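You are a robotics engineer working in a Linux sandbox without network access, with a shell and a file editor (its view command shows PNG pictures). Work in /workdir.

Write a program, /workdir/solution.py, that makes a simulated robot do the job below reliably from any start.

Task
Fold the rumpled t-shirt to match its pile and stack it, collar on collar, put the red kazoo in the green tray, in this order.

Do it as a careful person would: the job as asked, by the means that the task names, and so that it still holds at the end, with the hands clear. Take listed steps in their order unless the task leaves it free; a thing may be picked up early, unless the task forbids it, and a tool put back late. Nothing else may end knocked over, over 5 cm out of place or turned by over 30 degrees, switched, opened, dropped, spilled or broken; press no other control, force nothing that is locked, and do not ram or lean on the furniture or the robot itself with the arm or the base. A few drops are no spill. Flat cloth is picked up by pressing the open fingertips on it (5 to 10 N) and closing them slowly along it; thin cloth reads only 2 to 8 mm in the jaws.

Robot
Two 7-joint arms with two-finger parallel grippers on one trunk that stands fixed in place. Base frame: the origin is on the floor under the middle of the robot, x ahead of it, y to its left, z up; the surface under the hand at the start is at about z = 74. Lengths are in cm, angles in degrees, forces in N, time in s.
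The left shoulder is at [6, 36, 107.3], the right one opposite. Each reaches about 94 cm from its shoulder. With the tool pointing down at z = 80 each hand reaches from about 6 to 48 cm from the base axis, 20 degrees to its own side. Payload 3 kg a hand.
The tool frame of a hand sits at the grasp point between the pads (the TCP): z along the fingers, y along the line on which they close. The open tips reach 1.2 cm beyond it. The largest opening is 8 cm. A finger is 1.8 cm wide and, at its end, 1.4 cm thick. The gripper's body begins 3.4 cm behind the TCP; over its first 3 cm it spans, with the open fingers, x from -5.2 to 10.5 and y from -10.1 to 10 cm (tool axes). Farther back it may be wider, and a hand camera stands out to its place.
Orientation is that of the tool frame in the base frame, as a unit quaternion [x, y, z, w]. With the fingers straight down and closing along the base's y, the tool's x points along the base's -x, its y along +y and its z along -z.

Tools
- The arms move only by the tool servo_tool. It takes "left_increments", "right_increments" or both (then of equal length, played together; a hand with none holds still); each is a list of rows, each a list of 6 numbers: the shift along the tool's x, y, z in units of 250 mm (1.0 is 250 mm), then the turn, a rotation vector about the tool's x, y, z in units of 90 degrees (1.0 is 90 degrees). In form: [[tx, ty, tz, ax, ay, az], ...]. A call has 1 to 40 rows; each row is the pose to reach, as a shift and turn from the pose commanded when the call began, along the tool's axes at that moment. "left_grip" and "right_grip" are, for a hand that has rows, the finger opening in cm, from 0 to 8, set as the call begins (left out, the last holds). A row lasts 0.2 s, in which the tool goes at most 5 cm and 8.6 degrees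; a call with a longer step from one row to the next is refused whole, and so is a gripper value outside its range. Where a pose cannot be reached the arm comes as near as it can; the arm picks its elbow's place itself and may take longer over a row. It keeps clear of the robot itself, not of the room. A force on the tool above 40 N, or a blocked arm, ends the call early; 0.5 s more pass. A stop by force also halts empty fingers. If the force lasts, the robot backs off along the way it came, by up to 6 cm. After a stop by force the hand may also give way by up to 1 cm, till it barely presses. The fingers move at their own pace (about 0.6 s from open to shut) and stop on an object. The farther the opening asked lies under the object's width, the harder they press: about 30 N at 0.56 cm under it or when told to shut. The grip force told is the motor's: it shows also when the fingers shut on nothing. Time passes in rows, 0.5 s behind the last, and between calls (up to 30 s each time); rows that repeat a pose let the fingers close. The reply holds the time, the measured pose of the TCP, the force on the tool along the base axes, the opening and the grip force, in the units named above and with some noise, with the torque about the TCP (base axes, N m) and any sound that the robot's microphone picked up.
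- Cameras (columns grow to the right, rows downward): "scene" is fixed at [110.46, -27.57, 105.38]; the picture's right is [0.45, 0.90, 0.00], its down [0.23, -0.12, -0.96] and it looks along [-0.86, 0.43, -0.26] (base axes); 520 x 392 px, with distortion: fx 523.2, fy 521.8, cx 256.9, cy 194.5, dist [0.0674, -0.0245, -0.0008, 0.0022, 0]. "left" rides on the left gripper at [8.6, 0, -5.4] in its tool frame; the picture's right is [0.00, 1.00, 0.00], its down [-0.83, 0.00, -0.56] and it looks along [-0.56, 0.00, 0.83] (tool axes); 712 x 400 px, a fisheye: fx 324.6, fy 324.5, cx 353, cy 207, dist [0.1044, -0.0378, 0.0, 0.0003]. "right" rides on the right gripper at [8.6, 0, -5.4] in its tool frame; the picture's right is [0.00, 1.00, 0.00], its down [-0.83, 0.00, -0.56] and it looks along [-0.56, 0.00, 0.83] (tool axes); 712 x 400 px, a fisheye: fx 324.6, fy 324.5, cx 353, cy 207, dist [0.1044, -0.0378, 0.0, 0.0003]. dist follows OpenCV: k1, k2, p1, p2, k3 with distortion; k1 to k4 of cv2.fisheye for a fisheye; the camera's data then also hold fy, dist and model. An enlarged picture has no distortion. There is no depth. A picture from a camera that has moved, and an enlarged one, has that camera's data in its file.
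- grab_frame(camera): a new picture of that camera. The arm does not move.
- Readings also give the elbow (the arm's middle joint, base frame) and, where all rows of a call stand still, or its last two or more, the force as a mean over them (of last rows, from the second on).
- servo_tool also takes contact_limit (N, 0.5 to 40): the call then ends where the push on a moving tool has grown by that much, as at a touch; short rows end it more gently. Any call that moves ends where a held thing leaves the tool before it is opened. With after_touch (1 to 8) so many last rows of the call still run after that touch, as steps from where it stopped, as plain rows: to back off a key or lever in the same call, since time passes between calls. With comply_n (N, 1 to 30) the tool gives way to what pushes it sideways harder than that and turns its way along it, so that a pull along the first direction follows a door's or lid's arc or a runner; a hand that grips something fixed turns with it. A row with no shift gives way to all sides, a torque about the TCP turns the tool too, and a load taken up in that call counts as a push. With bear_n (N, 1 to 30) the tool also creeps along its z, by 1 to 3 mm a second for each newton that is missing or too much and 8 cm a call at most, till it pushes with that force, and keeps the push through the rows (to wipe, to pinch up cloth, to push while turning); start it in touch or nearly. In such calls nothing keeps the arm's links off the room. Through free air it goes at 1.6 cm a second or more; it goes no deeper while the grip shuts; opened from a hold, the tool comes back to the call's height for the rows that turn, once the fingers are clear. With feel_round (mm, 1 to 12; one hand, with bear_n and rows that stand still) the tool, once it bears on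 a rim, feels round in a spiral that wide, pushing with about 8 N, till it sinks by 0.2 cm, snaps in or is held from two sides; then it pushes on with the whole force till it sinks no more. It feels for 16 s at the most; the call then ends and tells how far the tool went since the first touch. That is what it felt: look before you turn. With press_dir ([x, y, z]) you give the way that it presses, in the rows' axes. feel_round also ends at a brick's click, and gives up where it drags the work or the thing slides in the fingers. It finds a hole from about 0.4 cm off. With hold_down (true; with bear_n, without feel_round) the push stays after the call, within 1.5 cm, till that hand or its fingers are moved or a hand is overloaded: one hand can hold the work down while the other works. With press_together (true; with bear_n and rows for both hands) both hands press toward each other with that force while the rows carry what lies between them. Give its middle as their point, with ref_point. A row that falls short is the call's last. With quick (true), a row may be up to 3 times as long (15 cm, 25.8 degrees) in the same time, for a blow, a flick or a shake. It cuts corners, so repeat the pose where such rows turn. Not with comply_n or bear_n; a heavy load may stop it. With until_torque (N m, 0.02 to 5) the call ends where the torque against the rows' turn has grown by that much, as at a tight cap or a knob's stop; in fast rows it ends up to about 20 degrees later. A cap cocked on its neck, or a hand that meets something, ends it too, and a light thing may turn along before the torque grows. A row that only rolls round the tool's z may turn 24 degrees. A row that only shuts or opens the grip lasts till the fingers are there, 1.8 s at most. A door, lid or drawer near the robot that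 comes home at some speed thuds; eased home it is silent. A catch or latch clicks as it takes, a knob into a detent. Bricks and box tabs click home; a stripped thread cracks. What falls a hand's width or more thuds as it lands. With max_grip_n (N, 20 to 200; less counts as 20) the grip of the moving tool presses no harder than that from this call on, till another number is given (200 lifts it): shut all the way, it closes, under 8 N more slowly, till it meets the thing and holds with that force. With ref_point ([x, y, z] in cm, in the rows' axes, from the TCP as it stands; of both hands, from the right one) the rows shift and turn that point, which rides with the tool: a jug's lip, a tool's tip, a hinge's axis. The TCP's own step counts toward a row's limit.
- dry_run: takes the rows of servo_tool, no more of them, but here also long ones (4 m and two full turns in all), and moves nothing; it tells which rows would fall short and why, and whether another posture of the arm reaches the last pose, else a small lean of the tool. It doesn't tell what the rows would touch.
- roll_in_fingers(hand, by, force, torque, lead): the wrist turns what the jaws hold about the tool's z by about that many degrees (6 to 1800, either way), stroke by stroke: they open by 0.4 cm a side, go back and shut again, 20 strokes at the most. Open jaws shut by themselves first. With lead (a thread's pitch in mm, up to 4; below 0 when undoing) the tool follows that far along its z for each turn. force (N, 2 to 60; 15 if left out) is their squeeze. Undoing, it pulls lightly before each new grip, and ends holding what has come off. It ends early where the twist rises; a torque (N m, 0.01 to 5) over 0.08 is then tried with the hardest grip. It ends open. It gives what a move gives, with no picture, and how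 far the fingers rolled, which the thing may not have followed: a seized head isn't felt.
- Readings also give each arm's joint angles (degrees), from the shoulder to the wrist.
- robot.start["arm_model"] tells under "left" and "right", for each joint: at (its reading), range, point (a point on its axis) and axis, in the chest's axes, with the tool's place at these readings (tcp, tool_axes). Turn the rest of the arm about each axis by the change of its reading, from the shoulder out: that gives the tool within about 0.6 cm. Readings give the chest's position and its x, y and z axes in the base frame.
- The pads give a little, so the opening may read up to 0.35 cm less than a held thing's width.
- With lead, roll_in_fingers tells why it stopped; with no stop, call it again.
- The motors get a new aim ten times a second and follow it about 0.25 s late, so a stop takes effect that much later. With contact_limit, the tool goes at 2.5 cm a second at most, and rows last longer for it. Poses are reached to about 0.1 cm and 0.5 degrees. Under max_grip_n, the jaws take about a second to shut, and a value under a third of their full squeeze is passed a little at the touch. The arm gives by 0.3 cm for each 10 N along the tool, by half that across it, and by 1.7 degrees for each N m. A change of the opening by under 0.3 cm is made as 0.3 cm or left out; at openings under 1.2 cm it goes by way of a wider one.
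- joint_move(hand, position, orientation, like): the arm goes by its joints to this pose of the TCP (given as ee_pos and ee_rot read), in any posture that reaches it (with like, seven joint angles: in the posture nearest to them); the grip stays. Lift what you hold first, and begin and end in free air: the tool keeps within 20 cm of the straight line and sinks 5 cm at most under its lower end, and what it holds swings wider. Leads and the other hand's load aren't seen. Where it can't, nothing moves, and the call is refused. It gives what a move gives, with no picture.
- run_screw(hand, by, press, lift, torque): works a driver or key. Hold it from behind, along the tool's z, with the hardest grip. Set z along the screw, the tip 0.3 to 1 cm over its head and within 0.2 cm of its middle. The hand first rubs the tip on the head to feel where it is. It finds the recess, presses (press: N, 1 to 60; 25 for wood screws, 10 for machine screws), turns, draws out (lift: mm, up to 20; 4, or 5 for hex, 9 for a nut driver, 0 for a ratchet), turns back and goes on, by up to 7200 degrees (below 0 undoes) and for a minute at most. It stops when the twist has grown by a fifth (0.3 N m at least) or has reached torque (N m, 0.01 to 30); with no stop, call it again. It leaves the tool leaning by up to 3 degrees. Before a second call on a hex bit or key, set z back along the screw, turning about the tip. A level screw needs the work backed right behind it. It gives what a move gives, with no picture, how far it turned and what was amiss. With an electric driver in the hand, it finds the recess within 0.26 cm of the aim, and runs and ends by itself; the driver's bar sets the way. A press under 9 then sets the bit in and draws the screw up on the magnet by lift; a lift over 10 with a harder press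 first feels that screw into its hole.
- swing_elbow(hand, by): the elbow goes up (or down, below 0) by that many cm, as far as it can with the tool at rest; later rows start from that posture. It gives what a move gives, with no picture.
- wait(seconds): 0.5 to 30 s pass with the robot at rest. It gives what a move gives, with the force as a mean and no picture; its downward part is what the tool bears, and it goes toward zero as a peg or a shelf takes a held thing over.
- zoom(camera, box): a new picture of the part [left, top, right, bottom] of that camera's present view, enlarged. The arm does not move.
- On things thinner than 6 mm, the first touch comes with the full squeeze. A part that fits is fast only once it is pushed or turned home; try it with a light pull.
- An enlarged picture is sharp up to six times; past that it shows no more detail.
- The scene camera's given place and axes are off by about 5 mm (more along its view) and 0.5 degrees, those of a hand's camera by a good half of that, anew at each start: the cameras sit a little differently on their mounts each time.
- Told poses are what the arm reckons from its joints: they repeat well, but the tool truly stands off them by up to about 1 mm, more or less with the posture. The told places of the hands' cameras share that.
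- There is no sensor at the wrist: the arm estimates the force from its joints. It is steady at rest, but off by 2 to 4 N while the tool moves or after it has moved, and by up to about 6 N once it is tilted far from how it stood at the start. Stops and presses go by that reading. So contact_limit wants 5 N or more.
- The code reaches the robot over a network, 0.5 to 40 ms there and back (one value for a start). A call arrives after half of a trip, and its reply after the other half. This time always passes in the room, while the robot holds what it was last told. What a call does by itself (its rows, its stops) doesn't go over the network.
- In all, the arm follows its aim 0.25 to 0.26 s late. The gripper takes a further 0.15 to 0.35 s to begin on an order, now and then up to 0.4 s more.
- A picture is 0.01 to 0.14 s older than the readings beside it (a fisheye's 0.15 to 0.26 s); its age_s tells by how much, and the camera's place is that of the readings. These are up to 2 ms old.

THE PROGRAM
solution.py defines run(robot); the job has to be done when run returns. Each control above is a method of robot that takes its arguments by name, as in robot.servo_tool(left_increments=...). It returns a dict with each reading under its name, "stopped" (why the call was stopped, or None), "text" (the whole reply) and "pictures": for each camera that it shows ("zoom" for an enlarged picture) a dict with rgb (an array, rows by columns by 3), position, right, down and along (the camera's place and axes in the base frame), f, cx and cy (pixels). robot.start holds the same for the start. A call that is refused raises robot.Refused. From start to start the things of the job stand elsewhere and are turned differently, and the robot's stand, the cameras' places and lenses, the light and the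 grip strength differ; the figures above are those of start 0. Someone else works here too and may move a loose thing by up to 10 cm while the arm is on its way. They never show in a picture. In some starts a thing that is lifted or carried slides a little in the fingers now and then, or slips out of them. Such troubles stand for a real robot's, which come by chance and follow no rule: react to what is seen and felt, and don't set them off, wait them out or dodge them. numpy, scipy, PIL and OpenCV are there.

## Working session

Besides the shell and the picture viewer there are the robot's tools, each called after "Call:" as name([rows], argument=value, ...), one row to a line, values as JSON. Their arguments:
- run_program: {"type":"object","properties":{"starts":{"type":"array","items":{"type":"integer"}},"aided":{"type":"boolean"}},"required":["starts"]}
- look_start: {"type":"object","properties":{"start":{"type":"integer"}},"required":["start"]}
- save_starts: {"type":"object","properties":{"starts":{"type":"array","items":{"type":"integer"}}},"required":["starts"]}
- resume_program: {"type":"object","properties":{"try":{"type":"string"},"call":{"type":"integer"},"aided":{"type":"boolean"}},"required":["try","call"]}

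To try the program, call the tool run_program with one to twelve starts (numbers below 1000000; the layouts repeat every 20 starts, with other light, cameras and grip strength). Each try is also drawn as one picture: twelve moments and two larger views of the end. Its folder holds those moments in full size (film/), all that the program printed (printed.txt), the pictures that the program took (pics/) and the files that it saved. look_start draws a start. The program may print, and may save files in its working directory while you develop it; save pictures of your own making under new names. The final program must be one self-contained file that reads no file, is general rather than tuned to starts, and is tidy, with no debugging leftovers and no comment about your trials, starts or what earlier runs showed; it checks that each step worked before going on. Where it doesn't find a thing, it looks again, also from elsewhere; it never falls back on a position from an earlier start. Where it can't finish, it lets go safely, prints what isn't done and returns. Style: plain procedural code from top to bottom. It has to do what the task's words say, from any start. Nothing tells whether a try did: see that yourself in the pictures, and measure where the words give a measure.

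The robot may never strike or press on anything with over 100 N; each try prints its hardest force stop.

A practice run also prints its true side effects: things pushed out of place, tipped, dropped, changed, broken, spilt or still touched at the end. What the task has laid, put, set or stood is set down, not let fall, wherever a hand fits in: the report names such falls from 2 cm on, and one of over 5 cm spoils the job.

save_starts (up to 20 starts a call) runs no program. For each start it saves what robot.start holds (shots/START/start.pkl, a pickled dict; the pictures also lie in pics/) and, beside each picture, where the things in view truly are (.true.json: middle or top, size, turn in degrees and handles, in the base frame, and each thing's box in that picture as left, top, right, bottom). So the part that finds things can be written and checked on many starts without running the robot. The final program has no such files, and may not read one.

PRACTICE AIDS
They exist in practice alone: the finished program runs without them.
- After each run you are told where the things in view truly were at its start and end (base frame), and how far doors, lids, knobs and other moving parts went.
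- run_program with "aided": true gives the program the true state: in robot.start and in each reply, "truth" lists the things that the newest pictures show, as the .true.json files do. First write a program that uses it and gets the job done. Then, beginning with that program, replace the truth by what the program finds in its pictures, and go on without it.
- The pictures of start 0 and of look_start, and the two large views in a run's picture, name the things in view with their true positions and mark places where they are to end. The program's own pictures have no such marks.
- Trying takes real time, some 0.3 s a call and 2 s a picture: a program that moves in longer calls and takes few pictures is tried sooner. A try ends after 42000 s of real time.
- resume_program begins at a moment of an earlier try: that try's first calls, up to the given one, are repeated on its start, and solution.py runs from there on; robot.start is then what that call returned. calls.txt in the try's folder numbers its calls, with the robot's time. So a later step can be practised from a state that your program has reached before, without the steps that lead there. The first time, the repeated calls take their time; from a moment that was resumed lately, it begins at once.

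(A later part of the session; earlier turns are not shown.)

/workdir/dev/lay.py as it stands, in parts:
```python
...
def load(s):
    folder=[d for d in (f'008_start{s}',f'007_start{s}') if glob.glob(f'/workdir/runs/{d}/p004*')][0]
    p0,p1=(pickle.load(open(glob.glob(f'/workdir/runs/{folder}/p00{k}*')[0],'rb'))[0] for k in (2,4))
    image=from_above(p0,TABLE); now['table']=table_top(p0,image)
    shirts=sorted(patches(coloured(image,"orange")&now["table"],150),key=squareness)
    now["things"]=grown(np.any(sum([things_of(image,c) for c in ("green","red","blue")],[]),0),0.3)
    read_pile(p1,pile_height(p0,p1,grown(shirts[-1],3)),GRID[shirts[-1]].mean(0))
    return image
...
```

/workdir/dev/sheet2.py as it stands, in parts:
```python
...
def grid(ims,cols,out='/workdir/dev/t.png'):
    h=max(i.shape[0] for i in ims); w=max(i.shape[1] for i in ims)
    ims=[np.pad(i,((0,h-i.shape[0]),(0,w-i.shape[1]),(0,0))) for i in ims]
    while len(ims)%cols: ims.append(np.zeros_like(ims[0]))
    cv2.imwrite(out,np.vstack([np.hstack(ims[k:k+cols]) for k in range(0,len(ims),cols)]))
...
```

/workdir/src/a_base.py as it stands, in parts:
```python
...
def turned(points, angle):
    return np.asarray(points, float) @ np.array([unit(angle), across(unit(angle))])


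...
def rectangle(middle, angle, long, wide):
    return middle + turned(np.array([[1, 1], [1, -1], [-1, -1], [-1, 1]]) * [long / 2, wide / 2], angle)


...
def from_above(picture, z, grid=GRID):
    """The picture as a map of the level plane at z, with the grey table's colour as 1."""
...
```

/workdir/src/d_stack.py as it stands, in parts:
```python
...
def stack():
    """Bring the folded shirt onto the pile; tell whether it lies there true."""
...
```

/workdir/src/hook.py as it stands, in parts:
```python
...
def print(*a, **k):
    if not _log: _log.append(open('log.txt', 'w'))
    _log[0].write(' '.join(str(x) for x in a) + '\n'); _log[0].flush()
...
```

```bash
cd /workdir; ls runs | tail -20; for s in 0 1 2 6 9 13 16 18; do echo == $s; grep -E "packet|drag cost|way |stacked" runs/015_start$s/log.txt | grep -v -E "^\[" | cut -c1-420; grep -E "PIC (see_stacked|look<stack|see_shirt<see_packet)" runs/015_start$s/log.txt | cut -c1-400; done; cat dev/sheet2.py; cat dev/mock.py
```

```text
014_start2
014_start3
014_start4
014_start5
014_start6
014_start7
014_start8
014_start9
015_start0
015_start1
015_start13
015_start14
015_start16
015_start18
015_start19
015_start2
015_start3
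015_start6
015_start7
015_start9
== 0
  packet {'angle': -86.3, 'long': 23.4, 'wide': 18.5, 'label': [-0.1, 0.1], 'middle': [51.9, -24.6]} print -86 end 11.7 fill 0.88
  drag cost 19.9 [[2.0, -13.0], [2.0, 0.0], [32.0, -203.0], [30.0, -60.0]]
  way 18 of 44 [[45, -13, 77, 34, 0, 0], [48, -6, 77, 14, 0, 0], [57, -1, 77, -13, 0, 0], [66, -1, 77, -40, 0, 0], [74, -6, 77, -67, 0, 0]]
  packet {'angle': 157.5, 'long': 23.3, 'wide': 18.5, 'label': [-0.2, 0.0], 'middle': [63.7, -8.6]} print 156 end 11.5 fill 0.89
  drag cost 13.0 [[14.0, -91.0], [2.0, 0.0], [1.0, -9.0], [30.0, -60.0]]
  way 28 of 28 [[79, -11, 77, 85, 5, 2], [81, -20, 77, 59, 2, 0], [78, -29, 78, 33, 0, 0], [74, -36, 82, 14, 0, 0], [68, -44, 87, -7, 0, 0], [57, -53, 90, -31, 0, 0], [43, -56, 82, -55, 0, 0]]
  stacked [ 1.7 -2.3] -1 union [ 23.2  21.3 171.5] pile {'middle': array([ 51.31980515, -49.56797791]), 'angle': np.float64(-8.530746459960938), 'long': 22.06317138671875, 'wide': 18.67111587524414, 'top': np.float64(78.66031097237902), 'label': array([ 50.83846154, -49.18076923])}
[61] PIC look<stack<fold_and_stack cpu 0.0 {'centre': [51.7, -23.1, 75.3], 'corners': [[60.7, -12.9, 75.7], [42.1, -14.2, 76.4], [44.5, -35.2, 75.4], [60.3, -32.2, 75.3]], 'top_z': 77.8, 'own_corners': [[53.5, -31.5, 75.2], [50.0, -30.0, 74.8], [54.5, -23.8, 75.5], [49.6, -28.2, 74.9]], 'lies_open': 0.27, 'neck': [51.8, -34.1, 74.2]} PILE [([51.6, -49.2, 77.9], -99.0)]
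[63] PIC see_shirt<see_packet<stack cpu 0.0 {'centre': [51.7, -23.1, 75.3], 'corners': [[60.7, -12.9, 75.7], [42.1, -14.2, 76.4], [44.5, -35.2, 75.4], [60.3, -32.2, 75.3]], 'top_z': 77.8, 'own_corners': [[53.5, -31.5, 75.2], [50.0, -30.0, 74.8], [54.5, -23.8, 75.5], [49.6, -28.2, 74.9]], 'lies_open': 0.27, 'neck': [51.8, -34.1, 74.2]} PILE [([51.6, -49.2, 77.9], -99.0)]
[71] PIC see_shirt<see_packet<stack cpu 0.0 {'centre': [65.2, -8.7, 75.2], 'corners': [[57.8, 3.1, 76.0], [53.0, -12.6, 75.4], [70.4, -21.3, 75.3], [76.9, -4.5, 76.2]], 'top_z': 77.4, 'own_corners': [[56.6, -6.5, 75.1], [59.7, -3.9, 74.7], [63.2, -10.9, 75.4], [61.7, -4.4, 74.9]], 'lies_open': 0.27, 'neck': [55.5, -3.6, 74.2]} PILE []
[78] PIC see_stacked<stack<fold_and_stack cpu 0.0 {'centre': [51.8, -51.6, 80.1], 'corners': [[44.1, -40.7, 79.7], [41.3, -58.3, 81.7], [60.8, -62.0, 80.4], [62.9, -44.3, 80.0]], 'top_z': 82.4, 'own_corners': [[61.1, -51.5, 79.9], [58.6, -55.1, 79.8], [53.4, -48.6, 80.4], [56.3, -55.0, 79.8]], 'lies_open': 0.27, 'neck': [62.0, -54.7, 79.0]} PILE [([51.6, -49.2, 77.9], -99.0)]
== 1
  packet {'angle': 74.5, 'long': 22.4, 'wide': 18.2, 'label': [-0.6, 0.3], 'middle': [59.6, 1.8]} print 76 end 11.6 fill 0.92
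  drag cost 9.7 [[6.0, 11.0], [28.0, 0.0], [18.0, -63.0], [30.0, -45.0]]
  way 29 of 29 [[64, -9, 77, 22, 0, 0], [74, -19, 77, 34, 0, 0], [82, -30, 77, 34, 0, 0], [84, -41, 77, 20, 6, 0], [76, -50, 79, -8, 0, 0], [65, -55, 86, -34, 0, 0], [51, -61, 90, -54, 0, 0], [36, -61, 82, -74, 0, 0]]
  stacked [ 1.2 -1.1] 4 union [ 22.9  20.1 157.6] pile {'middle': array([ 45.6400032, -57.4200058]), 'angle': np.float64(-26.565040588378906), 'long': 21.913469314575195, 'wide': 18.425201416015625, 'top': np.float64(79.00240117971751), 'label': array([ 45.21568627, -57.08627451])}
[112] PIC look<stack<fold_and_stack cpu 0.0 {'centre': [59.6, 0.9, 75.3], 'corners': [[55.4, 12.7, 75.2], [48.1, -6.3, 75.2], [65.3, -10.7, 75.5], [70.5, 8.1, 75.0]], 'top_z': 77.7, 'own_corners': [[58.0, 11.2, 75.1], [64.6, 9.4, 75.2], [66.6, -1.8, 75.0], [61.5, 3.2, 76.4]], 'lies_open': 0.27, 'neck': [63.1, 11.0, 75.1]} PILE [([45.9, -57.4, 77.9], -116.0)]
[114] PIC see_shirt<see_packet<stack cpu 0.0 {'centre': [59.6, 0.9, 75.3], 'corners': [[55.4, 12.7, 75.2], [48.1, -6.3, 75.2], [65.3, -10.7, 75.5], [70.5, 8.1, 75.0]], 'top_z': 77.7, 'own_corners': [[58.0, 11.2, 75.1], [64.6, 9.4, 75.2], [66.6, -1.8, 75.0], [61.5, 3.2, 76.4]], 'lies_open': 0.27, 'neck': [63.1, 11.0, 75.1]} PILE []
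[121] PIC see_stacked<stack<fold_and_stack cpu 0.0 {'centre': [45.9, -58.2, 80.1], 'corners': [[40.6, -45.9, 79.8], [34.3, -61.7, 81.5], [51.5, -70.3, 79.4], [58.9, -53.1, 80.1]], 'top_z': 82.4, 'own_corners': [[57.2, -58.0, 79.9], [53.9, -64.6, 80.2], [42.2, -64.7, 79.9], [47.5, -60.7, 81.5]], 'lies_open': 0.27, 'neck': [54.6, -63.2, 80.3]} PILE [([45.9, -57.4, 77.9], -116.0)]
== 2
  packet {'angle': -135.0, 'long': 21.2, 'wide': 19.4, 'label': [-1.2, 0.5], 'middle': [52.6, -36.1]} print -134 end 11.4 fill 0.91
  drag cost 39.0 [[15.0, -98.0], [7.0, 0.0], [12.0, -76.0], [30.0, -60.0]]
  way 39 of 39 [[58, -23, 77, 164, 0, 0], [67, -23, 77, 138, 0, 0], [75, -28, 77, 111, 0, 0], [80, -35, 77, 85, 0, 0], [88, -41, 77, 72, 22, -1], [87, -51, 78, 44, 21, -4], [82, -59, 82, 16, 8, -2], [74, -67, 87, -10, 0, 0], [62, -76, 90, -34, 0, 0], [49, -79, 82, -58, 0, 0]]
  stacked [ 3.  -2.4] -6 union [ 25.1  22.  158. ] pile {'middle': array([ 56.56693268, -72.53842163]), 'angle': np.float64(-15.376228332519531), 'long': 22.04173469543457, 'wide': 18.662195205688477, 'top': np.float64(78.89750931523358), 'label': array([ 56.16190476, -72.28      ])}
[139] PIC look<stack<fold_and_stack cpu 0.0 {'centre': [53.2, -35.2, 75.3], 'corners': [[52.6, -21.7, 75.8], [40.3, -35.8, 75.2], [51.7, -48.1, 74.2], [66.1, -35.4, 74.7]], 'top_z': 78.6, 'own_corners': [[47.1, -43.3, 75.2], [42.7, -38.2, 75.1], [53.5, -38.3, 75.4], [51.1, -36.4, 75.3]], 'lies_open': 0.27, 'neck': [46.1, -41.4, 75.0]} PILE [([56.7, -72.4, 77.9], -105.0)]
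[141] PIC see_shirt<see_packet<stack cpu 0.0 {'centre': [53.2, -35.2, 75.3], 'corners': [[52.6, -21.7, 75.8], [40.3, -35.8, 75.2], [51.7, -48.1, 74.2], [66.1, -35.4, 74.7]], 'top_z': 78.6, 'own_corners': [[47.1, -43.3, 75.2], [42.7, -38.2, 75.1], [53.5, -38.3, 75.4], [51.1, -36.4, 75.3]], 'lies_open': 0.27, 'neck': [46.1, -41.4, 75.0]} PILE []
[149] PIC see_stacked<stack<fold_and_stack cpu 0.0 {'centre': [57.9, -74.9, 80.1], 'corners': [[52.5, -63.0, 79.4], [46.3, -80.7, 81.2], [62.8, -87.8, 79.7], [70.7, -70.3, 78.5]], 'top_z': 82.3, 'own_corners': [[68.6, -76.9, 79.5], [65.4, -82.8, 79.1], [60.9, -73.6, 80.4], [60.3, -76.3, 80.3]], 'lies_open': 0.28, 'neck': [67.0, -78.9, 79.5]} PILE [([56.7, -72.4, 77.9], -105.0)]
== 6
  packet {'angle': 27.7, 'long': 23.2, 'wide': 20.0, 'label': [-0.2, 0.3], 'middle': [65.5, 3.7]} print 26 end 11.9 fill 0.88
  drag cost 5.2 [[5.0, 35.0], [5.0, 0.0], [2.0, -14.0], [30.0, -30.0]]
  way 19 of 19 [[64, -12, 77, -8, 0, 0], [71, -17, 80, 12, 0, 0], [67, -25, 86, -4, 0, 0], [60, -37, 90, -18, 0, 0], [51, -48, 82, -31, 0, 0]]
  stacked [ 1.4 -0.4] 2 union [23.5 22.3 18.8] pile {'middle': array([ 56.0377388 , -38.13207626]), 'angle': np.float64(15.945409774780273), 'long': 22.197467803955078, 'wide': 18.735980987548828, 'top': np.float64(79.1347822301672), 'label': array([ 55.58947368, -38.07368421])}
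[162] PIC look<stack<fold_and_stack cpu 0.0 {'centre': [65.0, 3.2, 75.3], 'corners': [[69.1, 17.4, 75.1], [51.8, 7.5, 75.1], [60.7, -9.0, 75.5], [78.7, 0.9, 75.9]], 'top_z': 77.9, 'own_corners': [[69.7, 14.4, 74.2], [76.5, 0.8, 74.7], [68.8, -5.6, 75.7], [67.6, 1.6, 74.6]], 'lies_open': 0.3, 'neck': [74.4, 7.3, 74.5]} PILE [([56.6, -37.9, 77.9], -74.0)]
[164] PIC see_shirt<see_packet<stack cpu 0.0 {'centre': [65.0, 3.2, 75.3], 'corners': [[69.1, 17.4, 75.1], [51.8, 7.5, 75.1], [60.7, -9.0, 75.5], [78.7, 0.9, 75.9]], 'top_z': 77.9, 'own_corners': [[69.7, 14.4, 74.2], [76.5, 0.8, 74.7], [68.8, -5.6, 75.7], [67.6, 1.6, 74.6]], 'lies_open': 0.3, 'neck': [74.4, 7.3, 74.5]} PILE []
[171] PIC see_stacked<stack<fold_and_stack cpu 0.0 {'centre': [56.8, -37.8, 80.0], 'corners': [[62.3, -22.7, 76.6], [45.0, -31.2, 80.1], [50.8, -49.3, 80.1], [69.5, -44.0, 81.2]], 'top_z': 82.4, 'own_corners': [[61.8, -23.2, 75.7], [67.9, -41.5, 79.7], [59.4, -47.0, 80.5], [59.1, -39.8, 79.5]], 'lies_open': 0.3, 'neck': [67.0, -36.2, 79.5]} PILE [([56.6, -37.9, 77.9], -74.0)]
== 9
  packet {'angle': -96.7, 'long': 24.2, 'wide': 19.2, 'label': [0.3, 0.9], 'middle': [48.6, -17.1]} print -96 end 11.4 fill 0.86
  drag cost 45.9 [[7.0, -14.0], [11.0, 0.0], [17.0, -200.0], [30.0, -30.0]]
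  way 9 of 45 [[42, -6, 77, 30, 0, 0], [42, 6, 77, 16, 0, 0], [44, 15, 77, 2, 0, 0]]
  packet {'angle': -128.9, 'long': 24.1, 'wide': 19.2, 'label': [0.3, 0.9], 'middle': [43.6, 3.7]} print -127 end 11.6 fill 0.89
  drag cost 18.1 [[11.0, -129.0], [2.0, 0.0], [5.0, -52.0], [30.0, -30.0]]
  way 38 of 38 [[46, 17, 77, 172, 0, 0], [55, 16, 77, 144, 0, 0], [62, 11, 77, 117, 0, 0], [66, 4, 77, 90, 0, 0], [67, -5, 77, 63, 0, 0], [66, -13, 80, 43, 0, 0], [60, -19, 82, 16, 0, 0], [53, -24, 87, -7, 0, 0], [45, -36, 90, -20, 0, 0], [36, -46, 82, -33, -1, 0]]
  stacked [ 0.6 -0.7] -3 union [24.2 20.2 13.2] pile {'middle': array([ 41.46337891, -36.77547455]), 'angle': np.float64(16.38953399658203), 'long': 22.23470687866211, 'wide': 19.01801109313965, 'top': np.float64(79.22657032494199), 'label': array([ 40.94444444, -37.16666667])}
[55] PIC look<stack<fold_and_stack cpu 0.0 {'centre': [49.1, -15.1, 75.4], 'corners': [[41.8, -4.5, 75.9], [40.7, -26.2, 75.0], [55.9, -26.3, 75.5], [59.2, -6.9, 76.6]], 'top_z': 78.3, 'own_corners': [[48.9, -22.9, 75.4], [45.2, -21.1, 74.8], [51.7, -17.4, 75.3], [45.4, -17.6, 75.1]], 'lies_open': 0.27, 'neck': [47.4, -24.5, 77.1]} PILE [([41.9, -36.9, 77.9], -73.0)]
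[57] PIC see_shirt<see_packet<stack cpu 0.0 {'centre': [49.1, -15.1, 75.4], 'corners': [[41.8, -4.5, 75.9], [40.7, -26.2, 75.0], [55.9, -26.3, 75.5], [59.2, -6.9, 76.6]], 'top_z': 78.3, 'own_corners': [[48.9, -22.9, 75.4], [45.2, -21.1, 74.8], [51.7, -17.4, 75.3], [45.4, -17.6, 75.1]], 'lies_open': 0.27, 'neck': [47.4, -24.5, 77.1]} PILE [([41.9, -36.9, 77.9], -73.0)]
[65] PIC see_shirt<see_packet<stack cpu 0.0 {'centre': [45.0, 5.2, 75.3], 'corners': [[45.1, 17.9, 76.6], [31.7, 0.3, 74.8], [45.2, -8.1, 75.6], [58.0, 7.0, 76.5]], 'top_z': 77.6, 'own_corners': [[40.7, -1.7, 75.0], [38.4, 2.4, 74.8], [46.0, 1.7, 75.4], [40.5, 5.1, 75.1]], 'lies_open': 0.29, 'neck': [37.7, -3.7, 74.2]} PILE []
[73] PIC see_stacked<stack<fold_and_stack cpu 0.0 {'centre': [41.0, -37.2, 80.2], 'corners': [[48.7, -26.0, 80.3], [29.5, -30.7, 81.0], [33.0, -47.2, 81.8], [54.1, -42.1, 79.6]], 'top_z': 82.5, 'own_corners': [[48.9, -34.0, 79.9], [48.0, -39.0, 79.8], [42.5, -33.4, 80.5], [44.7, -39.7, 79.8]], 'lies_open': 0.28, 'neck': [52.5, -34.9, 79.1]} PILE [([41.9, -37.0, 77.9], -73.0)]
== 13
  packet {'angle': 111.0, 'long': 23.4, 'wide': 19.8, 'label': [-0.1, 0.0], 'middle': [46.0, 1.5]} print 107 end 8.1 fill 0.88
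  drag cost 31.0 [[3.0, -6.0], [23.0, 0.0], [7.0, -83.0], [30.0, 15.0]]
  way 30 of 30 [[59, -8, 77, 54, 0, 0], [69, -16, 77, 54, 0, 0], [77, -24, 78, 47, 0, 0], [71, -30, 80, 20, 0, 0], [62, -34, 82, -8, 0, 0], [55, -36, 86, -27, 0, 0], [51, -50, 89, -20, 0, 0], [49, -63, 81, -14, 0, 0]]
  stacked [-0.1  2.3] 1 union [24.7 22.3 40.1] pile {'middle': array([ 52.04390717, -52.30488586]), 'angle': np.float64(38.65978240966797), 'long': 22.36408233642578, 'wide': 18.709619522094727, 'top': np.float64(78.2912895536748), 'label': array([ 51.47252747, -52.40879121])}
[64] PIC look<stack<fold_and_stack cpu 0.0 {'centre': [47.0, -0.4, 75.6], 'corners': [[52.6, 11.3, 77.2], [35.8, 3.9, 77.1], [41.7, -11.8, 75.1], [58.5, -4.3, 76.2]], 'top_z': 79.5, 'own_corners': [[42.5, 5.1, 74.7], [51.3, 6.4, 74.9], [43.5, 0.0, 74.9], [46.2, 6.4, 74.6]], 'lies_open': 0.25, 'neck': [48.4, 4.7, 76.6]} PILE [([52.2, -52.2, 77.9], -52.0)]
[66] PIC see_shirt<see_packet<stack cpu 0.0 {'centre': [47.0, -0.4, 75.6], 'corners': [[52.6, 11.3, 77.2], [35.8, 3.9, 77.1], [41.7, -11.8, 75.1], [58.5, -4.3, 76.2]], 'top_z': 79.5, 'own_corners': [[42.5, 5.1, 74.7], [51.3, 6.4, 74.9], [43.5, 0.0, 74.9], [46.2, 6.4, 74.6]], 'lies_open': 0.25, 'neck': [48.4, 4.7, 76.6]} PILE []
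[73] PIC see_stacked<stack<fold_and_stack cpu 0.0 {'centre': [49.4, -51.9, 80.1], 'corners': [[50.5, -37.5, 78.3], [36.9, -51.4, 80.8], [49.7, -64.8, 81.5], [64.0, -51.4, 79.6]], 'top_z': 83.3, 'own_corners': [[52.5, -45.4, 79.7], [57.2, -53.5, 79.9], [48.5, -48.3, 79.8], [55.3, -48.7, 79.5]], 'lies_open': 0.31, 'neck': [59.9, -43.8, 79.1]} PILE [([52.2, -52.3, 77.9], -52.0)]
== 16
  packet {'angle': 60.5, 'long': 22.9, 'wide': 19.3, 'label': [-0.4, -0.0], 'middle': [59.1, -3.1]} print 54 end 9.9 fill 0.89
  drag cost 10.4 [[4.0, 28.0], [23.0, 0.0], [17.0, -61.0], [30.0, -45.0]]
  way 31 of 31 [[65, -16, 77, 21, 0, 0], [73, -19, 77, 38, 0, 0], [81, -29, 77, 38, 0, 0], [84, -40, 77, 24, 6, 0], [77, -49, 78, -3, 0, 0], [67, -55, 85, -28, 0, 0], [54, -62, 89, -48, 0, 0], [39, -64, 81, -68, 0, 0]]
  stacked [ 1.7 -0.5] -4 union [ 24.1  21.7 157.6] pile {'middle': array([ 48.59808731, -59.12250519]), 'angle': np.float64(-21.5712890625), 'long': 22.379613876342773, 'wide': 19.113937377929688, 'top': np.float64(77.80160258895627), 'label': array([ 48.2      , -58.6969697])}
[81] PIC look<stack<fold_and_stack cpu 0.0 {'centre': [58.5, -4.6, 75.4], 'corners': [[55.7, 7.8, 75.5], [44.8, -7.7, 75.2], [61.8, -17.3, 76.5], [71.4, 0.5, 75.5]], 'top_z': 78.4, 'own_corners': [[60.2, 1.4, 74.5], [65.5, -0.9, 75.0], [60.7, -4.0, 75.0], [61.0, -0.5, 75.1]], 'lies_open': 0.27, 'neck': [63.2, -0.7, 78.3]} PILE [([48.8, -59.1, 77.9], -111.0)]
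[83] PIC see_shirt<see_packet<stack cpu 0.0 {'centre': [58.5, -4.6, 75.4], 'corners': [[55.7, 7.8, 75.5], [44.8, -7.7, 75.2], [61.8, -17.3, 76.5], [71.4, 0.5, 75.5]], 'top_z': 78.4, 'own_corners': [[60.2, 1.4, 74.5], [65.5, -0.9, 75.0], [60.7, -4.0, 75.0], [61.0, -0.5, 75.1]], 'lies_open': 0.27, 'neck': [63.2, -0.7, 78.3]} PILE []
[90] PIC see_stacked<stack<fold_and_stack cpu 0.0 {'centre': [49.0, -60.1, 80.1], 'corners': [[44.4, -46.9, 79.8], [36.3, -64.4, 81.0], [53.8, -73.0, 78.1], [62.2, -55.7, 80.1]], 'top_z': 82.4, 'own_corners': [[55.9, -61.1, 79.5], [53.5, -66.6, 80.2], [50.1, -62.3, 79.9], [53.4, -62.6, 80.0]], 'lies_open': 0.31, 'neck': [58.9, -66.2, 77.7]} PILE [([48.7, -59.1, 77.9], -111.0)]
== 18
  packet {'angle': -99.9, 'long': 23.5, 'wide': 19.7, 'label': [-0.0, -0.3], 'middle': [50.4, -23.7]} print -96 end 11.0 fill 0.83
  drag cost 18.2 [[3.0, 5.0], [10.0, 0.0], [35.0, -220.0], [30.0, -30.0]]
  way 20 of 46 [[37, -5, 77, 35, 0, 0], [40, 3, 77, 14, 0, 0], [48, 7, 77, -14, 0, 0], [58, 7, 77, -41, 0, 0], [66, 3, 77, -69, 0, 0]]
  packet {'angle': 155.0, 'long': 23.6, 'wide': 19.9, 'label': [0.0, -0.3], 'middle': [55.9, -0.1]} print 160 end 11.9 fill 0.88
  drag cost 7.6 [[5.0, -31.0], [5.0, 0.0], [15.0, -95.0], [30.0, -15.0]]
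  way 31 of 31 [[71, -1, 77, 92, 0, 0], [75, -7, 77, 73, 0, 0], [78, -15, 77, 53, 0, 0], [74, -24, 77, 26, 0, 0], [66, -30, 81, -2, 0, 0], [58, -34, 86, -24, 0, 0], [50, -45, 90, -30, 0, 0], [41, -55, 82, -37, 0, 0]]
  stacked [ 1.8 -1.1] 1 union [23.5 21.8 12.5] pile {'middle': array([ 47.11884308, -46.30804825]), 'angle': np.float64(12.38075065612793), 'long': 21.921955108642578, 'wide': 18.481910705566406, 'top': np.float64(78.85345248309136), 'label': array([ 46.61607143, -46.33392857])}
< truncated lines 93-94 >
... -28.6, 75.1], [45.3, -27.7, 75.0], [51.6, -25.2, 74.9], [48.1, -25.8, 74.9]], 'lies_open': 0.26, 'neck': [47.0, -27.9, 76.8]} PILE [([47.1, -46.0, 77.9], -77.0)]
[79] PIC see_shirt<see_packet<stack cpu 0.0 {'centre': [56.9, -0.7, 75.2], 'corners': [[49.3, 12.0, 74.5], [45.6, -5.7, 75.0], [62.0, -12.8, 76.2], [68.7, 3.8, 75.9]], 'top_z': 78.0, 'own_corners': [[48.8, -2.3, 75.0], [52.6, 6.2, 75.1], [52.7, -0.8, 74.9], [53.2, 2.8, 74.7]], 'lies_open': 0.3, 'neck': [46.3, 4.5, 74.2]} PILE []
[86] PIC see_stacked<stack<fold_and_stack cpu 0.0 {'centre': [47.7, -45.8, 80.1], 'corners': [[54.4, -34.5, 79.3], [37.0, -38.1, 81.6], [39.8, -56.6, 80.2], [60.4, -53.5, 79.1]], 'top_z': 83.0, 'own_corners': [[54.0, -38.8, 79.9], [56.0, -48.8, 79.8], [50.8, -42.4, 79.8], [52.8, -45.8, 79.5]], 'lies_open': 0.3, 'neck': [59.2, -45.5, 78.4]} PILE [([47.0, -46.1, 77.9], -77.0)]
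"""usage: sheet2.py run starts [filter] [cols] : top views of every picture, with truth marks"""
import pickle,glob,numpy as np,cv2,sys,os
exec(open('/workdir/src/a_base.py').read())
def grid(ims,cols,out='/workdir/dev/t.png'):
    h=max(i.shape[0] for i in ims); w=max(i.shape[1] for i in ims)
    ims=[np.pad(i,((0,h-i.shape[0]),(0,w-i.shape[1]),(0,0))) for i in ims]
    while len(ims)%cols: ims.append(np.zeros_like(ims[0]))
    cv2.imwrite(out,np.vstack([np.hstack(ims[k:k+cols]) for k in range(0,len(ims),cols)]))
def top(f,size=256,half=32,z=74.5):
    pic,T,H=pickle.load(open(f,'rb')); T=[t for t in T or [] if t['name']=='orange t-shirt']
    if T: c=np.array(T[0]['centre'][:2]); z=max(z,T[0]['centre'][2])
    else:
        a=np.array(pic['along']); c=(pic['position']+a*(74-pic['position'][2])/a[2])[:2]
    k=size/2/half; g=c+half-np.stack(np.meshgrid(*[np.arange(size)/k]*2,indexing='ij'),-1)
    im=np.clip(from_above(pic,z,g)[...,::-1]*150,0,255).astype(np.uint8).copy()
    if T:
        for n,p in zip('HhSsN',T[0]['own_corners']+[T[0]['neck']]):
            q=((c+half-p[:2])*k)[::-1].astype(int); cv2.putText(im,n,(int(q[0])-4,int(q[1])+4),0,0.35,(255,255,255),1)
    cv2.putText(im,f.split('start')[1].replace('.pkl','')[:22],(3,12),0,0.42,(255,255,0),1)
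    return im
if __name__=='__main__':
    run=sys.argv[1]; flt=(sys.argv[3] if len(sys.argv)>3 else 'see_shirt,stack').split(','); cols=int(sys.argv[4]) if len(sys.argv)>4 else 0
    size=int(sys.argv[5]) if len(sys.argv)>5 else 200; half=float(sys.argv[6]) if len(sys.argv)>6 else 32
    rows=[[top(f,size,half) for f in sorted(glob.glob(f'/workdir/runs/{run}_start{s}/p*.pkl')) if any(x in f.split('/')[-1] for x in flt)] for s in sys.argv[2].split(',')]
    if cols: grid(sum(rows,[]),cols)
    else:
        n=max(map(len,rows)); grid(sum([r+[np.zeros((size,size,3),np.uint8)]*(n-len(r)) for r in rows],[]),n)
"""Origami mock: checks row limits, reach and geometry; renders pictures from a table map."""
import glob,sys,os,pickle,json,numpy as np,cv2
from scipy.spatial.transform import Rotation as Rot
n=int(sys.argv[1]); seed=int(sys.argv[2]) if len(sys.argv)>2 else n
PSLIP=float(sys.argv[3]) if len(sys.argv)>3 else 0
d=f'/tmp/mock_start{n}'; os.system(f'rm -rf {d}'); os.makedirs(d); os.chdir(d)
G={}; exec(open('/workdir/solution.py').read(),G)
turned,unit,across,heading,length=[G[k] for k in 'turned unit across heading length'.split()]
rng=np.random.default_rng(seed)
K=10; X0=np.array([0.,-120.]); SH=(1200,2000)
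def cells(p): return np.round((np.asarray(p)-X0)[...,::-1]*K).astype(np.int32)
# material
uv=np.stack(np.meshgrid(np.arange(-25,25,0.07),np.arange(0,42,0.07),indexing='ij'),-1).reshape(-1,2)
def tex(front):
    im=np.zeros((440,520,3),np.uint8); c=lambda p:np.round((np.asarray(p,float)+[26,1])*10).astype(np.int32)
    cv2.fillPoly(im,[c(G['OUTLINE'])],(165,80,22))
    for l in G['SEAMS']:
        for k in (1,-1): cv2.polylines(im,[c(np.array(l)*[k,1])],False,(130,60,16),2)
    if front:
        cv2.circle(im,tuple(c(G['PRINT']).tolist()),36,(45,22,12),-1); cv2.circle(im,tuple(c(G['PRINT']).tolist()),11,(200,190,180),-1)
        cv2.rectangle(im,tuple(c([-4.7,22.8]).tolist()),tuple(c([4.7,25.2]).tolist()),(80,38,14),-1)
    return im
TF,TB=tex(1),tex(0); ij=np.round((uv+[26,1])*10).astype(int); keep=TF[ij[:,1],ij[:,0],0]>0; uv,ij=uv[keep],ij[keep]
CF,CB=TF[ij[:,1],ij[:,0]],TB[ij[:,1],ij[:,0]]
def rect(c,a,l,w): return c+turned(np.array([[1,1],[1,-1],[-1,-1],[-1,1]])*[l/2,w/2],a)
class R:
    class Refused(Exception): pass
    def __init__(s):
        s.start=pickle.load(open(f'/workdir/shots/{n}/start.pkl','rb')); s.t=0; s.npic=0
        T={t['name']:t for t in sorted(sum([pickle.load(open(f,'rb'))[1] for f in glob.glob(f'/workdir/runs/007_start{n}/p00*')],[]),key=lambda t:t.get('centre',[0,0,0])[2])}
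        s.T=T; s.p={h:(np.array(s.start[h+'_ee_pos']),Rot.from_quat(s.start[h+'_ee_rot'])) for h in ('left','right')}
        s.gap={h:8 for h in s.p}; s.held={}; s.track={h:[] for h in s.p}
        p0=pickle.load(open(glob.glob(f'/workdir/runs/007_start{n}/p002*')[0],'rb'))[0]
        s.table=cv2.boxPoints(cv2.minAreaRect(np.float32(G['GRID'][G['table_top'](p0,G['from_above'](p0,74))])))
        s.front=np.full(len(uv),rng.random()<.5); s.xy=turned((uv-[0,21])*[-1 if s.front[0] else 1,1]*[-1,1],rng.uniform(0,360)); s.layer=np.zeros(len(uv))
        for k in range(2): s.fold(s.xy.mean(0),unit(rng.uniform(0,360)))
        s.xy+=np.array(T['orange t-shirt']['centre'][:2])-s.xy.mean(0); s.onpile=False
    def fold(s,o,nrm):
        m=(s.xy-o)@nrm<0; s.xy[m]-=2*np.outer((s.xy[m]-o)@nrm,nrm); s.front[m]^=True; s.layer[m]=2*s.layer.max()+1-s.layer[m]
    def rep(s):
        r=dict(stopped=s.stop,text='',time_s=round(s.t,1),pictures={})
        for h,(p,Q) in s.p.items(): r.update({h+'_ee_pos':p.tolist(),h+'_ee_rot':Q.as_quat().tolist(),h+'_ft_force':[0,0,8],h+'_finger_gap':s.gap[h],h+'_finger_force':1,h+'_joint angles':[0]*7})
        return r
    stop=None
    def poses(s,h,rows):
        p0,Q0=s.p[h]; return [(p0+Q0.apply(np.array(r[:3])*25),Q0*Rot.from_rotvec(np.array(r[3:])*90,degrees=True)) for r in rows]
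    def far(s,h,b):
        f=b[1].apply([0,0,1]); return G['wrist_distance'](h,np.array([*b[0],0,*(unit(heading(f))*np.degrees(np.arccos(np.clip(-f[2],-1,1))))]))
    def dry_run(s,**k):
        assert len({len(v) for v in k.values()})==1
        ok=all(s.far(h,b)<71 for h in s.p if h+'_increments' in k for b in s.poses(h,k[h+'_increments']))
        return {'text':'every row is in reach' if ok else 'would fall short'}
    def servo_tool(s,**k):
        s.stop=None; hs=[h for h in s.p if h+'_increments' in k]; P={h:s.poses(h,k[h+'_increments']) for h in hs}
        assert len({len(v) for v in P.values()})==1 and len(P[hs[0]])<=40
        rel={}
        for h in hs:
            g=k.get(h+'_grip')
            if g is None: continue
            assert 0<=g<=8
            p=s.p[h][0]
            if g>0:
                if h in s.held: rel[h]=s.held.pop(h)
                s.gap[h]=g
            elif s.gap[h]>1:
                dd=length(s.xy-p[:2]); kz=s.T['red kazoo']
                if length(np.array(kz['centre'][:2])-p[:2])<2: s.held[h]='kazoo'; s.gap[h]=2.2; s.kyaw=kz['yaw']-heading(s.p[h][1].apply([1,0,0]))
                elif dd.min()<0.5 and p[2]<82: c=np.flatnonzero(dd<0.5); s.held[h]=c[s.layer[c].argmin()]; s.gap[h]=0.3; s.track[h]=[p]
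                else: s.gap[h]=0; print('MISS',h,p)
        if rel: s.release(rel)
        for i in range(len(P[hs[0]])):
            for h in hs:
                a,b=s.p[h],P[h][i]; m=3 if k.get('quick') else 1
                assert np.linalg.norm(b[0]-a[0])<=5*m and np.degrees((a[1].inv()*b[1]).magnitude())<=8.6*m,(a,b)
                if s.far(h,b)>70.5: print('   FAR',h,b[0].round(),round(s.far(h,b)))
                s.p[h]=b; s.track[h].append(b[0])
                if h in s.held and rng.random()<PSLIP: print('SLIP'); s.release({h:s.held.pop(h)}); s.gap[h]=0; s.stop='slip'
            s.t+=0.2
            D=length(s.p['left'][0]-s.p['right'][0])
            if D<12: print('   CLOSE',round(D))
            if len(s.held)==2 and 'contact_limit' in k and D>length(uv[s.held['left']]-uv[s.held['right']])+1: s.stop='touch'
            if s.stop: break
        s.t+=0.5
        return s.rep()
    def release(s,rel):
        h=next(iter(rel))
        if isinstance(rel[h],str):
            s.T['red kazoo']['centre'][:2]=s.p[h][0][:2]; s.T['red kazoo']['yaw']=s.kyaw+heading(s.p[h][1].apply([1,0,0])); print('kazoo at',s.p[h][0].round(1),round(s.T['red kazoo']['yaw']%180),'tray',s.T['green tray']); return
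        tr={h:np.array(s.track[h]) for h in rel}; top=tr[h][:,2].max(); a=np.mean([t[0,:2] for t in tr.values()],0); b=np.mean([t[-1,:2] for t in tr.values()],0)
        if len(rel)==2 and top<77.2 and length(b-a)>0.5:
            l0,l1=(tr['left'][k,:2]-tr['right'][k,:2] for k in (0,-1)); s.xy=b+turned(s.xy-a,heading(l1)-heading(l0)); print('SHIFT',a.round(1),b.round(1),round(heading(l1)-heading(l0))); return
        if len(rel)==1 and top<74+24:
            t=tr[h][:,:2]; ang=heading(t[0]-s.xy.mean(0)); a0=ang; w=t[0]-18*unit(ang)
            for p,q in zip(t[:-1],t[1:]):
                for k in np.linspace(0,1,8): x=p+(q-p)*k; ang=heading(x-w); w=x-18*unit(ang)
            s.xy=t[-1]+turned(s.xy-t[0],ang-a0); c=s.T['folded orange t-shirt']['centre'][:2]; s.onpile=length(s.xy.mean(0)-c)<12
            print('DRAG',s.onpile,s.xy.mean(0).round(1),c); return
        if top<74+24:
            if length(b-a)>3: s.fold((a+b)/2+(0.75 if length(tr['left'][0]-tr['right'][0])>22 else -1.5)*unit(heading(b-a)),unit(heading(b-a)))
            print('FOLD',a.round(1),b.round(1)); return
        trail=unit(heading(np.mean([t[np.flatnonzero(t[:,2]>top-1)[-1],:2] for t in tr.values()],0)-b))
        if len(rel)==2:
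            m=(uv[rel['left']]+uv[rel['right']])/2; e=unit(heading(uv[rel['left']]-uv[rel['right']])); f=across(e)*np.sign((uv.mean(0)-m)@across(e))
            E=unit(heading(tr['left'][-1]-tr['right'][-1])); F=across(E)*np.sign(trail@across(E))
            s.xy=b+np.outer((uv-m)@e,E)+np.outer((uv-m)@f,F); s.layer[:]=0
            # back up when the map keeps handedness (as the template's own axes)
            s.front[:]=((across(e)@f)*(across(E)@F)<0); print('LAID',uv[rel['left']].round(),uv[rel['right']].round(),'front',s.front[0],s.xy.mean(0).round())
            if length(uv[rel['left']]-uv[rel['right']])>40 or rng.random()<0.0: s.fold(b+3*F,F)
        else:
            e=unit(heading(s.xy.mean(0)-s.xy[rel[h]])); loc=turned(s.xy-s.xy[rel[h]],-heading(e))
            turn=abs(G['wrap'](s.yaws(h)[0])) if 0 else 0
            if not s.onpile: loc[:,1]*=-1; s.front^=True; s.layer=s.layer.max()-s.layer
            s.xy=b+turned(loc,heading(trail)); s.onpile=tr[h][-1,2]>80 and length(s.xy.mean(0)-s.T['folded orange t-shirt']['centre'][:2])<12
            print('SET',s.onpile,(s.xy.min(0)+s.xy.max(0))/2,s.T['folded orange t-shirt']['centre'])
    def drawn(s):
        xy=s.xy; h=[h for h in s.held if not isinstance(s.held[h],str)]
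        if len(h)==1 and s.p[h[0]][0][2]<90 and max(p[2] for p in s.track[h[0]])>110:
            t=np.array(s.track[h[0]]); e=unit(heading(t[t[:,2].argmax(),:2]-t[-1,:2])); m=uv[s.held[h[0]]]
            f=unit(heading(uv.mean(0)-m)); s.xy=xy=t[-1,:2]+np.outer(length(uv-m)*0.88,e)+np.outer((uv-m)@across(f)*0.3,across(e))
        return xy
    def render(s,pic):
        H,W=pic['rgb'].shape[:2]; u,v=np.meshgrid((np.arange(W)-pic['cx'])/pic['f'],(np.arange(H)-pic['cy'])/pic['f'])
        if pic.get('model')=='fisheye':
            r=np.hypot(u,v)+1e-9; th=np.linspace(0,1.3,500); a=np.interp(r,th*np.polyval([*pic['dist'][::-1],1],th**2),th); u,v=u*np.tan(a)/r,v*np.tan(a)/r
        ray=u[...,None]*pic['right']+v[...,None]*pic['down']+np.array(pic['along'])
        out=np.zeros((H,W,3),np.uint8)+np.uint8([120,80,50])
        def plane(z,im):
            t=(z-pic['position'][2])/np.minimum(ray[...,2],-1e-3); m=((pic['position'][:2]+ray[...,:2]*t[...,None]-X0)[...,::-1]*K).astype(np.float32)
            w=cv2.remap(im,m,None,cv2.INTER_NEAREST); out[w.any(-1)]=w[w.any(-1)]
        def new(): return np.zeros(SH+(3,),np.uint8)
        im=new(); cv2.fillPoly(im,[cells(s.table)],(125,125,125)); P=s.T['folded orange t-shirt']; pc=np.array(P['centre'][:2]); pa=P['yaw']+90
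        cv2.fillPoly(im,[cells(rect(pc,pa,24,21))],(150,120,75)); plane(74,im)
        def shirt(z):
            im=new(); xy=s.drawn(); o=np.argsort(s.layer,kind='stable'); c=np.clip(cells(xy[o]),0,[1999,1199]); im[c[:,1],c[:,0]]=np.where(s.front[o,None],CF[o],CB[o])
            e=~im.any(-1); im[e]=cv2.morphologyEx(im,cv2.MORPH_CLOSE,np.ones((3,3),np.uint8))[e]; plane(z,im)
        if not s.onpile: shirt(74.4)
        im=new()
        for name,col in (('green tray',(40,130,60)),('blue kazoo',(30,60,170)),('red kazoo',(170,30,30))):
            if name not in s.T: continue
            t=s.T[name]
            if 'kazoo' in s.held.values() and name=='red kazoo': continue
            cv2.fillPoly(im,[cells(rect(np.array(t.get('centre',t.get('top'))[:2]),t['yaw'],*t['size'][:2]))],col)
        plane(75.2,im)
        im=new(); m=(abs(uv[:,0])<9.4)&(uv[:,1]>19); c=cells(pc+turned((uv[m]-[0,30.2])[:,::-1],pa)); im[c[:,1],c[:,0]]=CF[m]; plane(78.9,cv2.morphologyEx(im,cv2.MORPH_CLOSE,np.ones((3,3),np.uint8)))
        if s.onpile: shirt(80.7)
        s.npic+=1; cv2.imwrite(f'm{s.npic:02d}.png',out[...,::-1])
        return np.clip(cv2.GaussianBlur(out,(0,0),0.6)+rng.normal(0,1.5,out.shape),0,255).astype(np.uint8)
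    def cam(s,camera):
        pic=dict(s.start['pictures'][camera]); p,Q=s.p[camera]
        pic.update(position=p+Q.apply([8.6,0,-5.4]),right=Q.apply([0,1,0]),down=Q.apply([-.829,0,-.559]),along=Q.apply([-.559,0,.829])); return pic
    def grab_frame(s,camera):
        pic=s.cam(camera); pic['rgb']=s.render(pic); r=s.rep(); r['pictures']={camera:pic}; return r
    def zoom(s,camera,box):
        assert box[2]>box[0]+5 and box[3]>box[1]+5,box
        pic=s.cam(camera); b=np.array(box,float); c=((b[:2]+b[2:])/2-[pic['cx'],pic['cy']])/pic['f']; half=(b[2:]-b[:2])/2/pic['f']
        a=np.linalg.norm(c)+1e-9; al=np.sin(a)*(c[0]*pic['right']+c[1]*pic['down'])/a+np.cos(a)*pic['along']; dn=np.cross(al,pic['right']); dn/=np.linalg.norm(dn)
        f=min(356/np.tan(half[0]),300/np.tan(half[1])); W,H=(2*f*np.tan(half)).astype(int)
        pic=dict(position=pic['position'],along=al,down=dn,right=np.cross(dn,al),f=f,cx=W/2,cy=H/2,rgb=np.zeros((H,W,3)))
        pic['rgb']=s.render(pic); r=s.rep(); r['pictures']={'zoom':pic}; return r
    def joint_move(s,hand,position,orientation,like): s.p[hand]=(np.array(position),Rot.from_quat(orientation)); print('JOINT MOVE'); return s.rep()
    def wait(s,seconds): s.t+=seconds; return s.rep()
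r=R(); G['run'](r); print('T',round(r.t,1),'pics',r.npic)
if os.path.exists('log.txt'): os.system("grep -v '^\\[' log.txt | cut -c1-250")
```

```bash
cd /workdir; cat > dev/fin.py <<'E'
"""fin.py run starts: last on-pile picture with the true pile outline (cyan) and the true shirt corners (white)"""
import sys; sys.argv=[sys.argv[0]]+sys.argv[1:]
src=open('/workdir/dev/sheet2.py').read().split("if __name__")[0]; exec(src)
run=sys.argv[1]; ims=[]; size=400; half=20; k=size/2/half
for s in sys.argv[2].split(','):
    fs=sorted(glob.glob(f'/workdir/runs/{run}_start{s}/p*stacked*.pkl'))
    for f in (fs if len(sys.argv)>3 else fs[-1:]):
        pic,T,H=pickle.load(open(f,'rb'))
        P=max([t for t in T if t['name'].startswith('folded')],key=lambda t:t['centre'][2]); S=[t for t in T if t['name']=='orange t-shirt'][0]
        c=np.array(P['centre'][:2]); a=P['yaw']+90
        loc=half-np.stack(np.meshgrid(*[np.arange(size)/k]*2,indexing='ij'),-1)
        im=np.clip(from_above(pic,80.0,c+turned(loc,a))[...,::-1]*150,0,255).astype(np.uint8).copy()
        px=lambda p:np.round((half-np.array(p))[...,::-1]*k).astype(np.int32)
        cv2.polylines(im,[px(rectangle(0,0,22.9,18.9))],True,(255,255,0),1)
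        C=turned(np.array(S['corners'])[:,:2]-c,-a); cv2.polylines(im,[px(C)],True,(255,255,255),1)
        N=turned(np.array(S['neck'][:2])-c,-a); cv2.circle(im,tuple(px(N).tolist()),4,(0,255,0),-1)
        d=turned(np.array(S['centre'][:2])-c,-a)
        cv2.putText(im,f"{s} d{d.round(1)}",(3,14),0,0.5,(255,255,0),1); ims.append(im)
        print(s,'centre',d.round(1),'neck',N.round(1),'corners',C.round(1).tolist(),'open',S['lies_open'])
grid(ims,4)
E
python3 dev/fin.py 015 0,1,2,6,9,13,16,18
```

```text
0 centre [ 0.6 -2.3] neck [11.1 -3.8] corners [[-8.7, 7.2], [-8.7, -10.6], [11.1, -11.2], [10.4, 6.6]] open 0.27
1 centre [ 0.4 -0.7] neck [10.4 -1.4] corners [[-9.8, 8.0], [-8.5, -8.9], [10.7, -9.1], [9.8, 9.6]] open 0.27
2 centre [ 1.8 -2.1] neck [11.6 -3.6] corners [[-6.5, 8.0], [-7.9, -10.7], [9.9, -13.3], [13.0, 5.7]] open 0.28
6 centre [0.2 0. ] neck [10.5 -1.2] corners [[9.7, 13.0], [-9.3, 9.6], [-8.7, -9.4], [10.7, -9.4]] open 0.3
9 centre [-0.9  0.1] neck [10.8 -1.1] corners [[9.7, 8.5], [-10.0, 9.7], [-11.5, -7.2], [10.2, -8.4]] open 0.28
13 centre [-2.  2.] neck [11.3  2. ] corners [[7.8, 12.7], [-11.5, 10.1], [-9.7, -8.3], [9.9, -6.6]] open 0.31
16 centre [ 0.6 -0.8] neck [12.1 -3. ] corners [[-8.4, 9.8], [-9.7, -9.4], [9.7, -11.1], [11.4, 8.0]] open 0.31
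18 centre [0.7 0.1] neck [12.  -2.2] corners [[9.8, 9.6], [-7.9, 10.0], [-9.4, -8.6], [11.4, -10.2]] open 0.3
```

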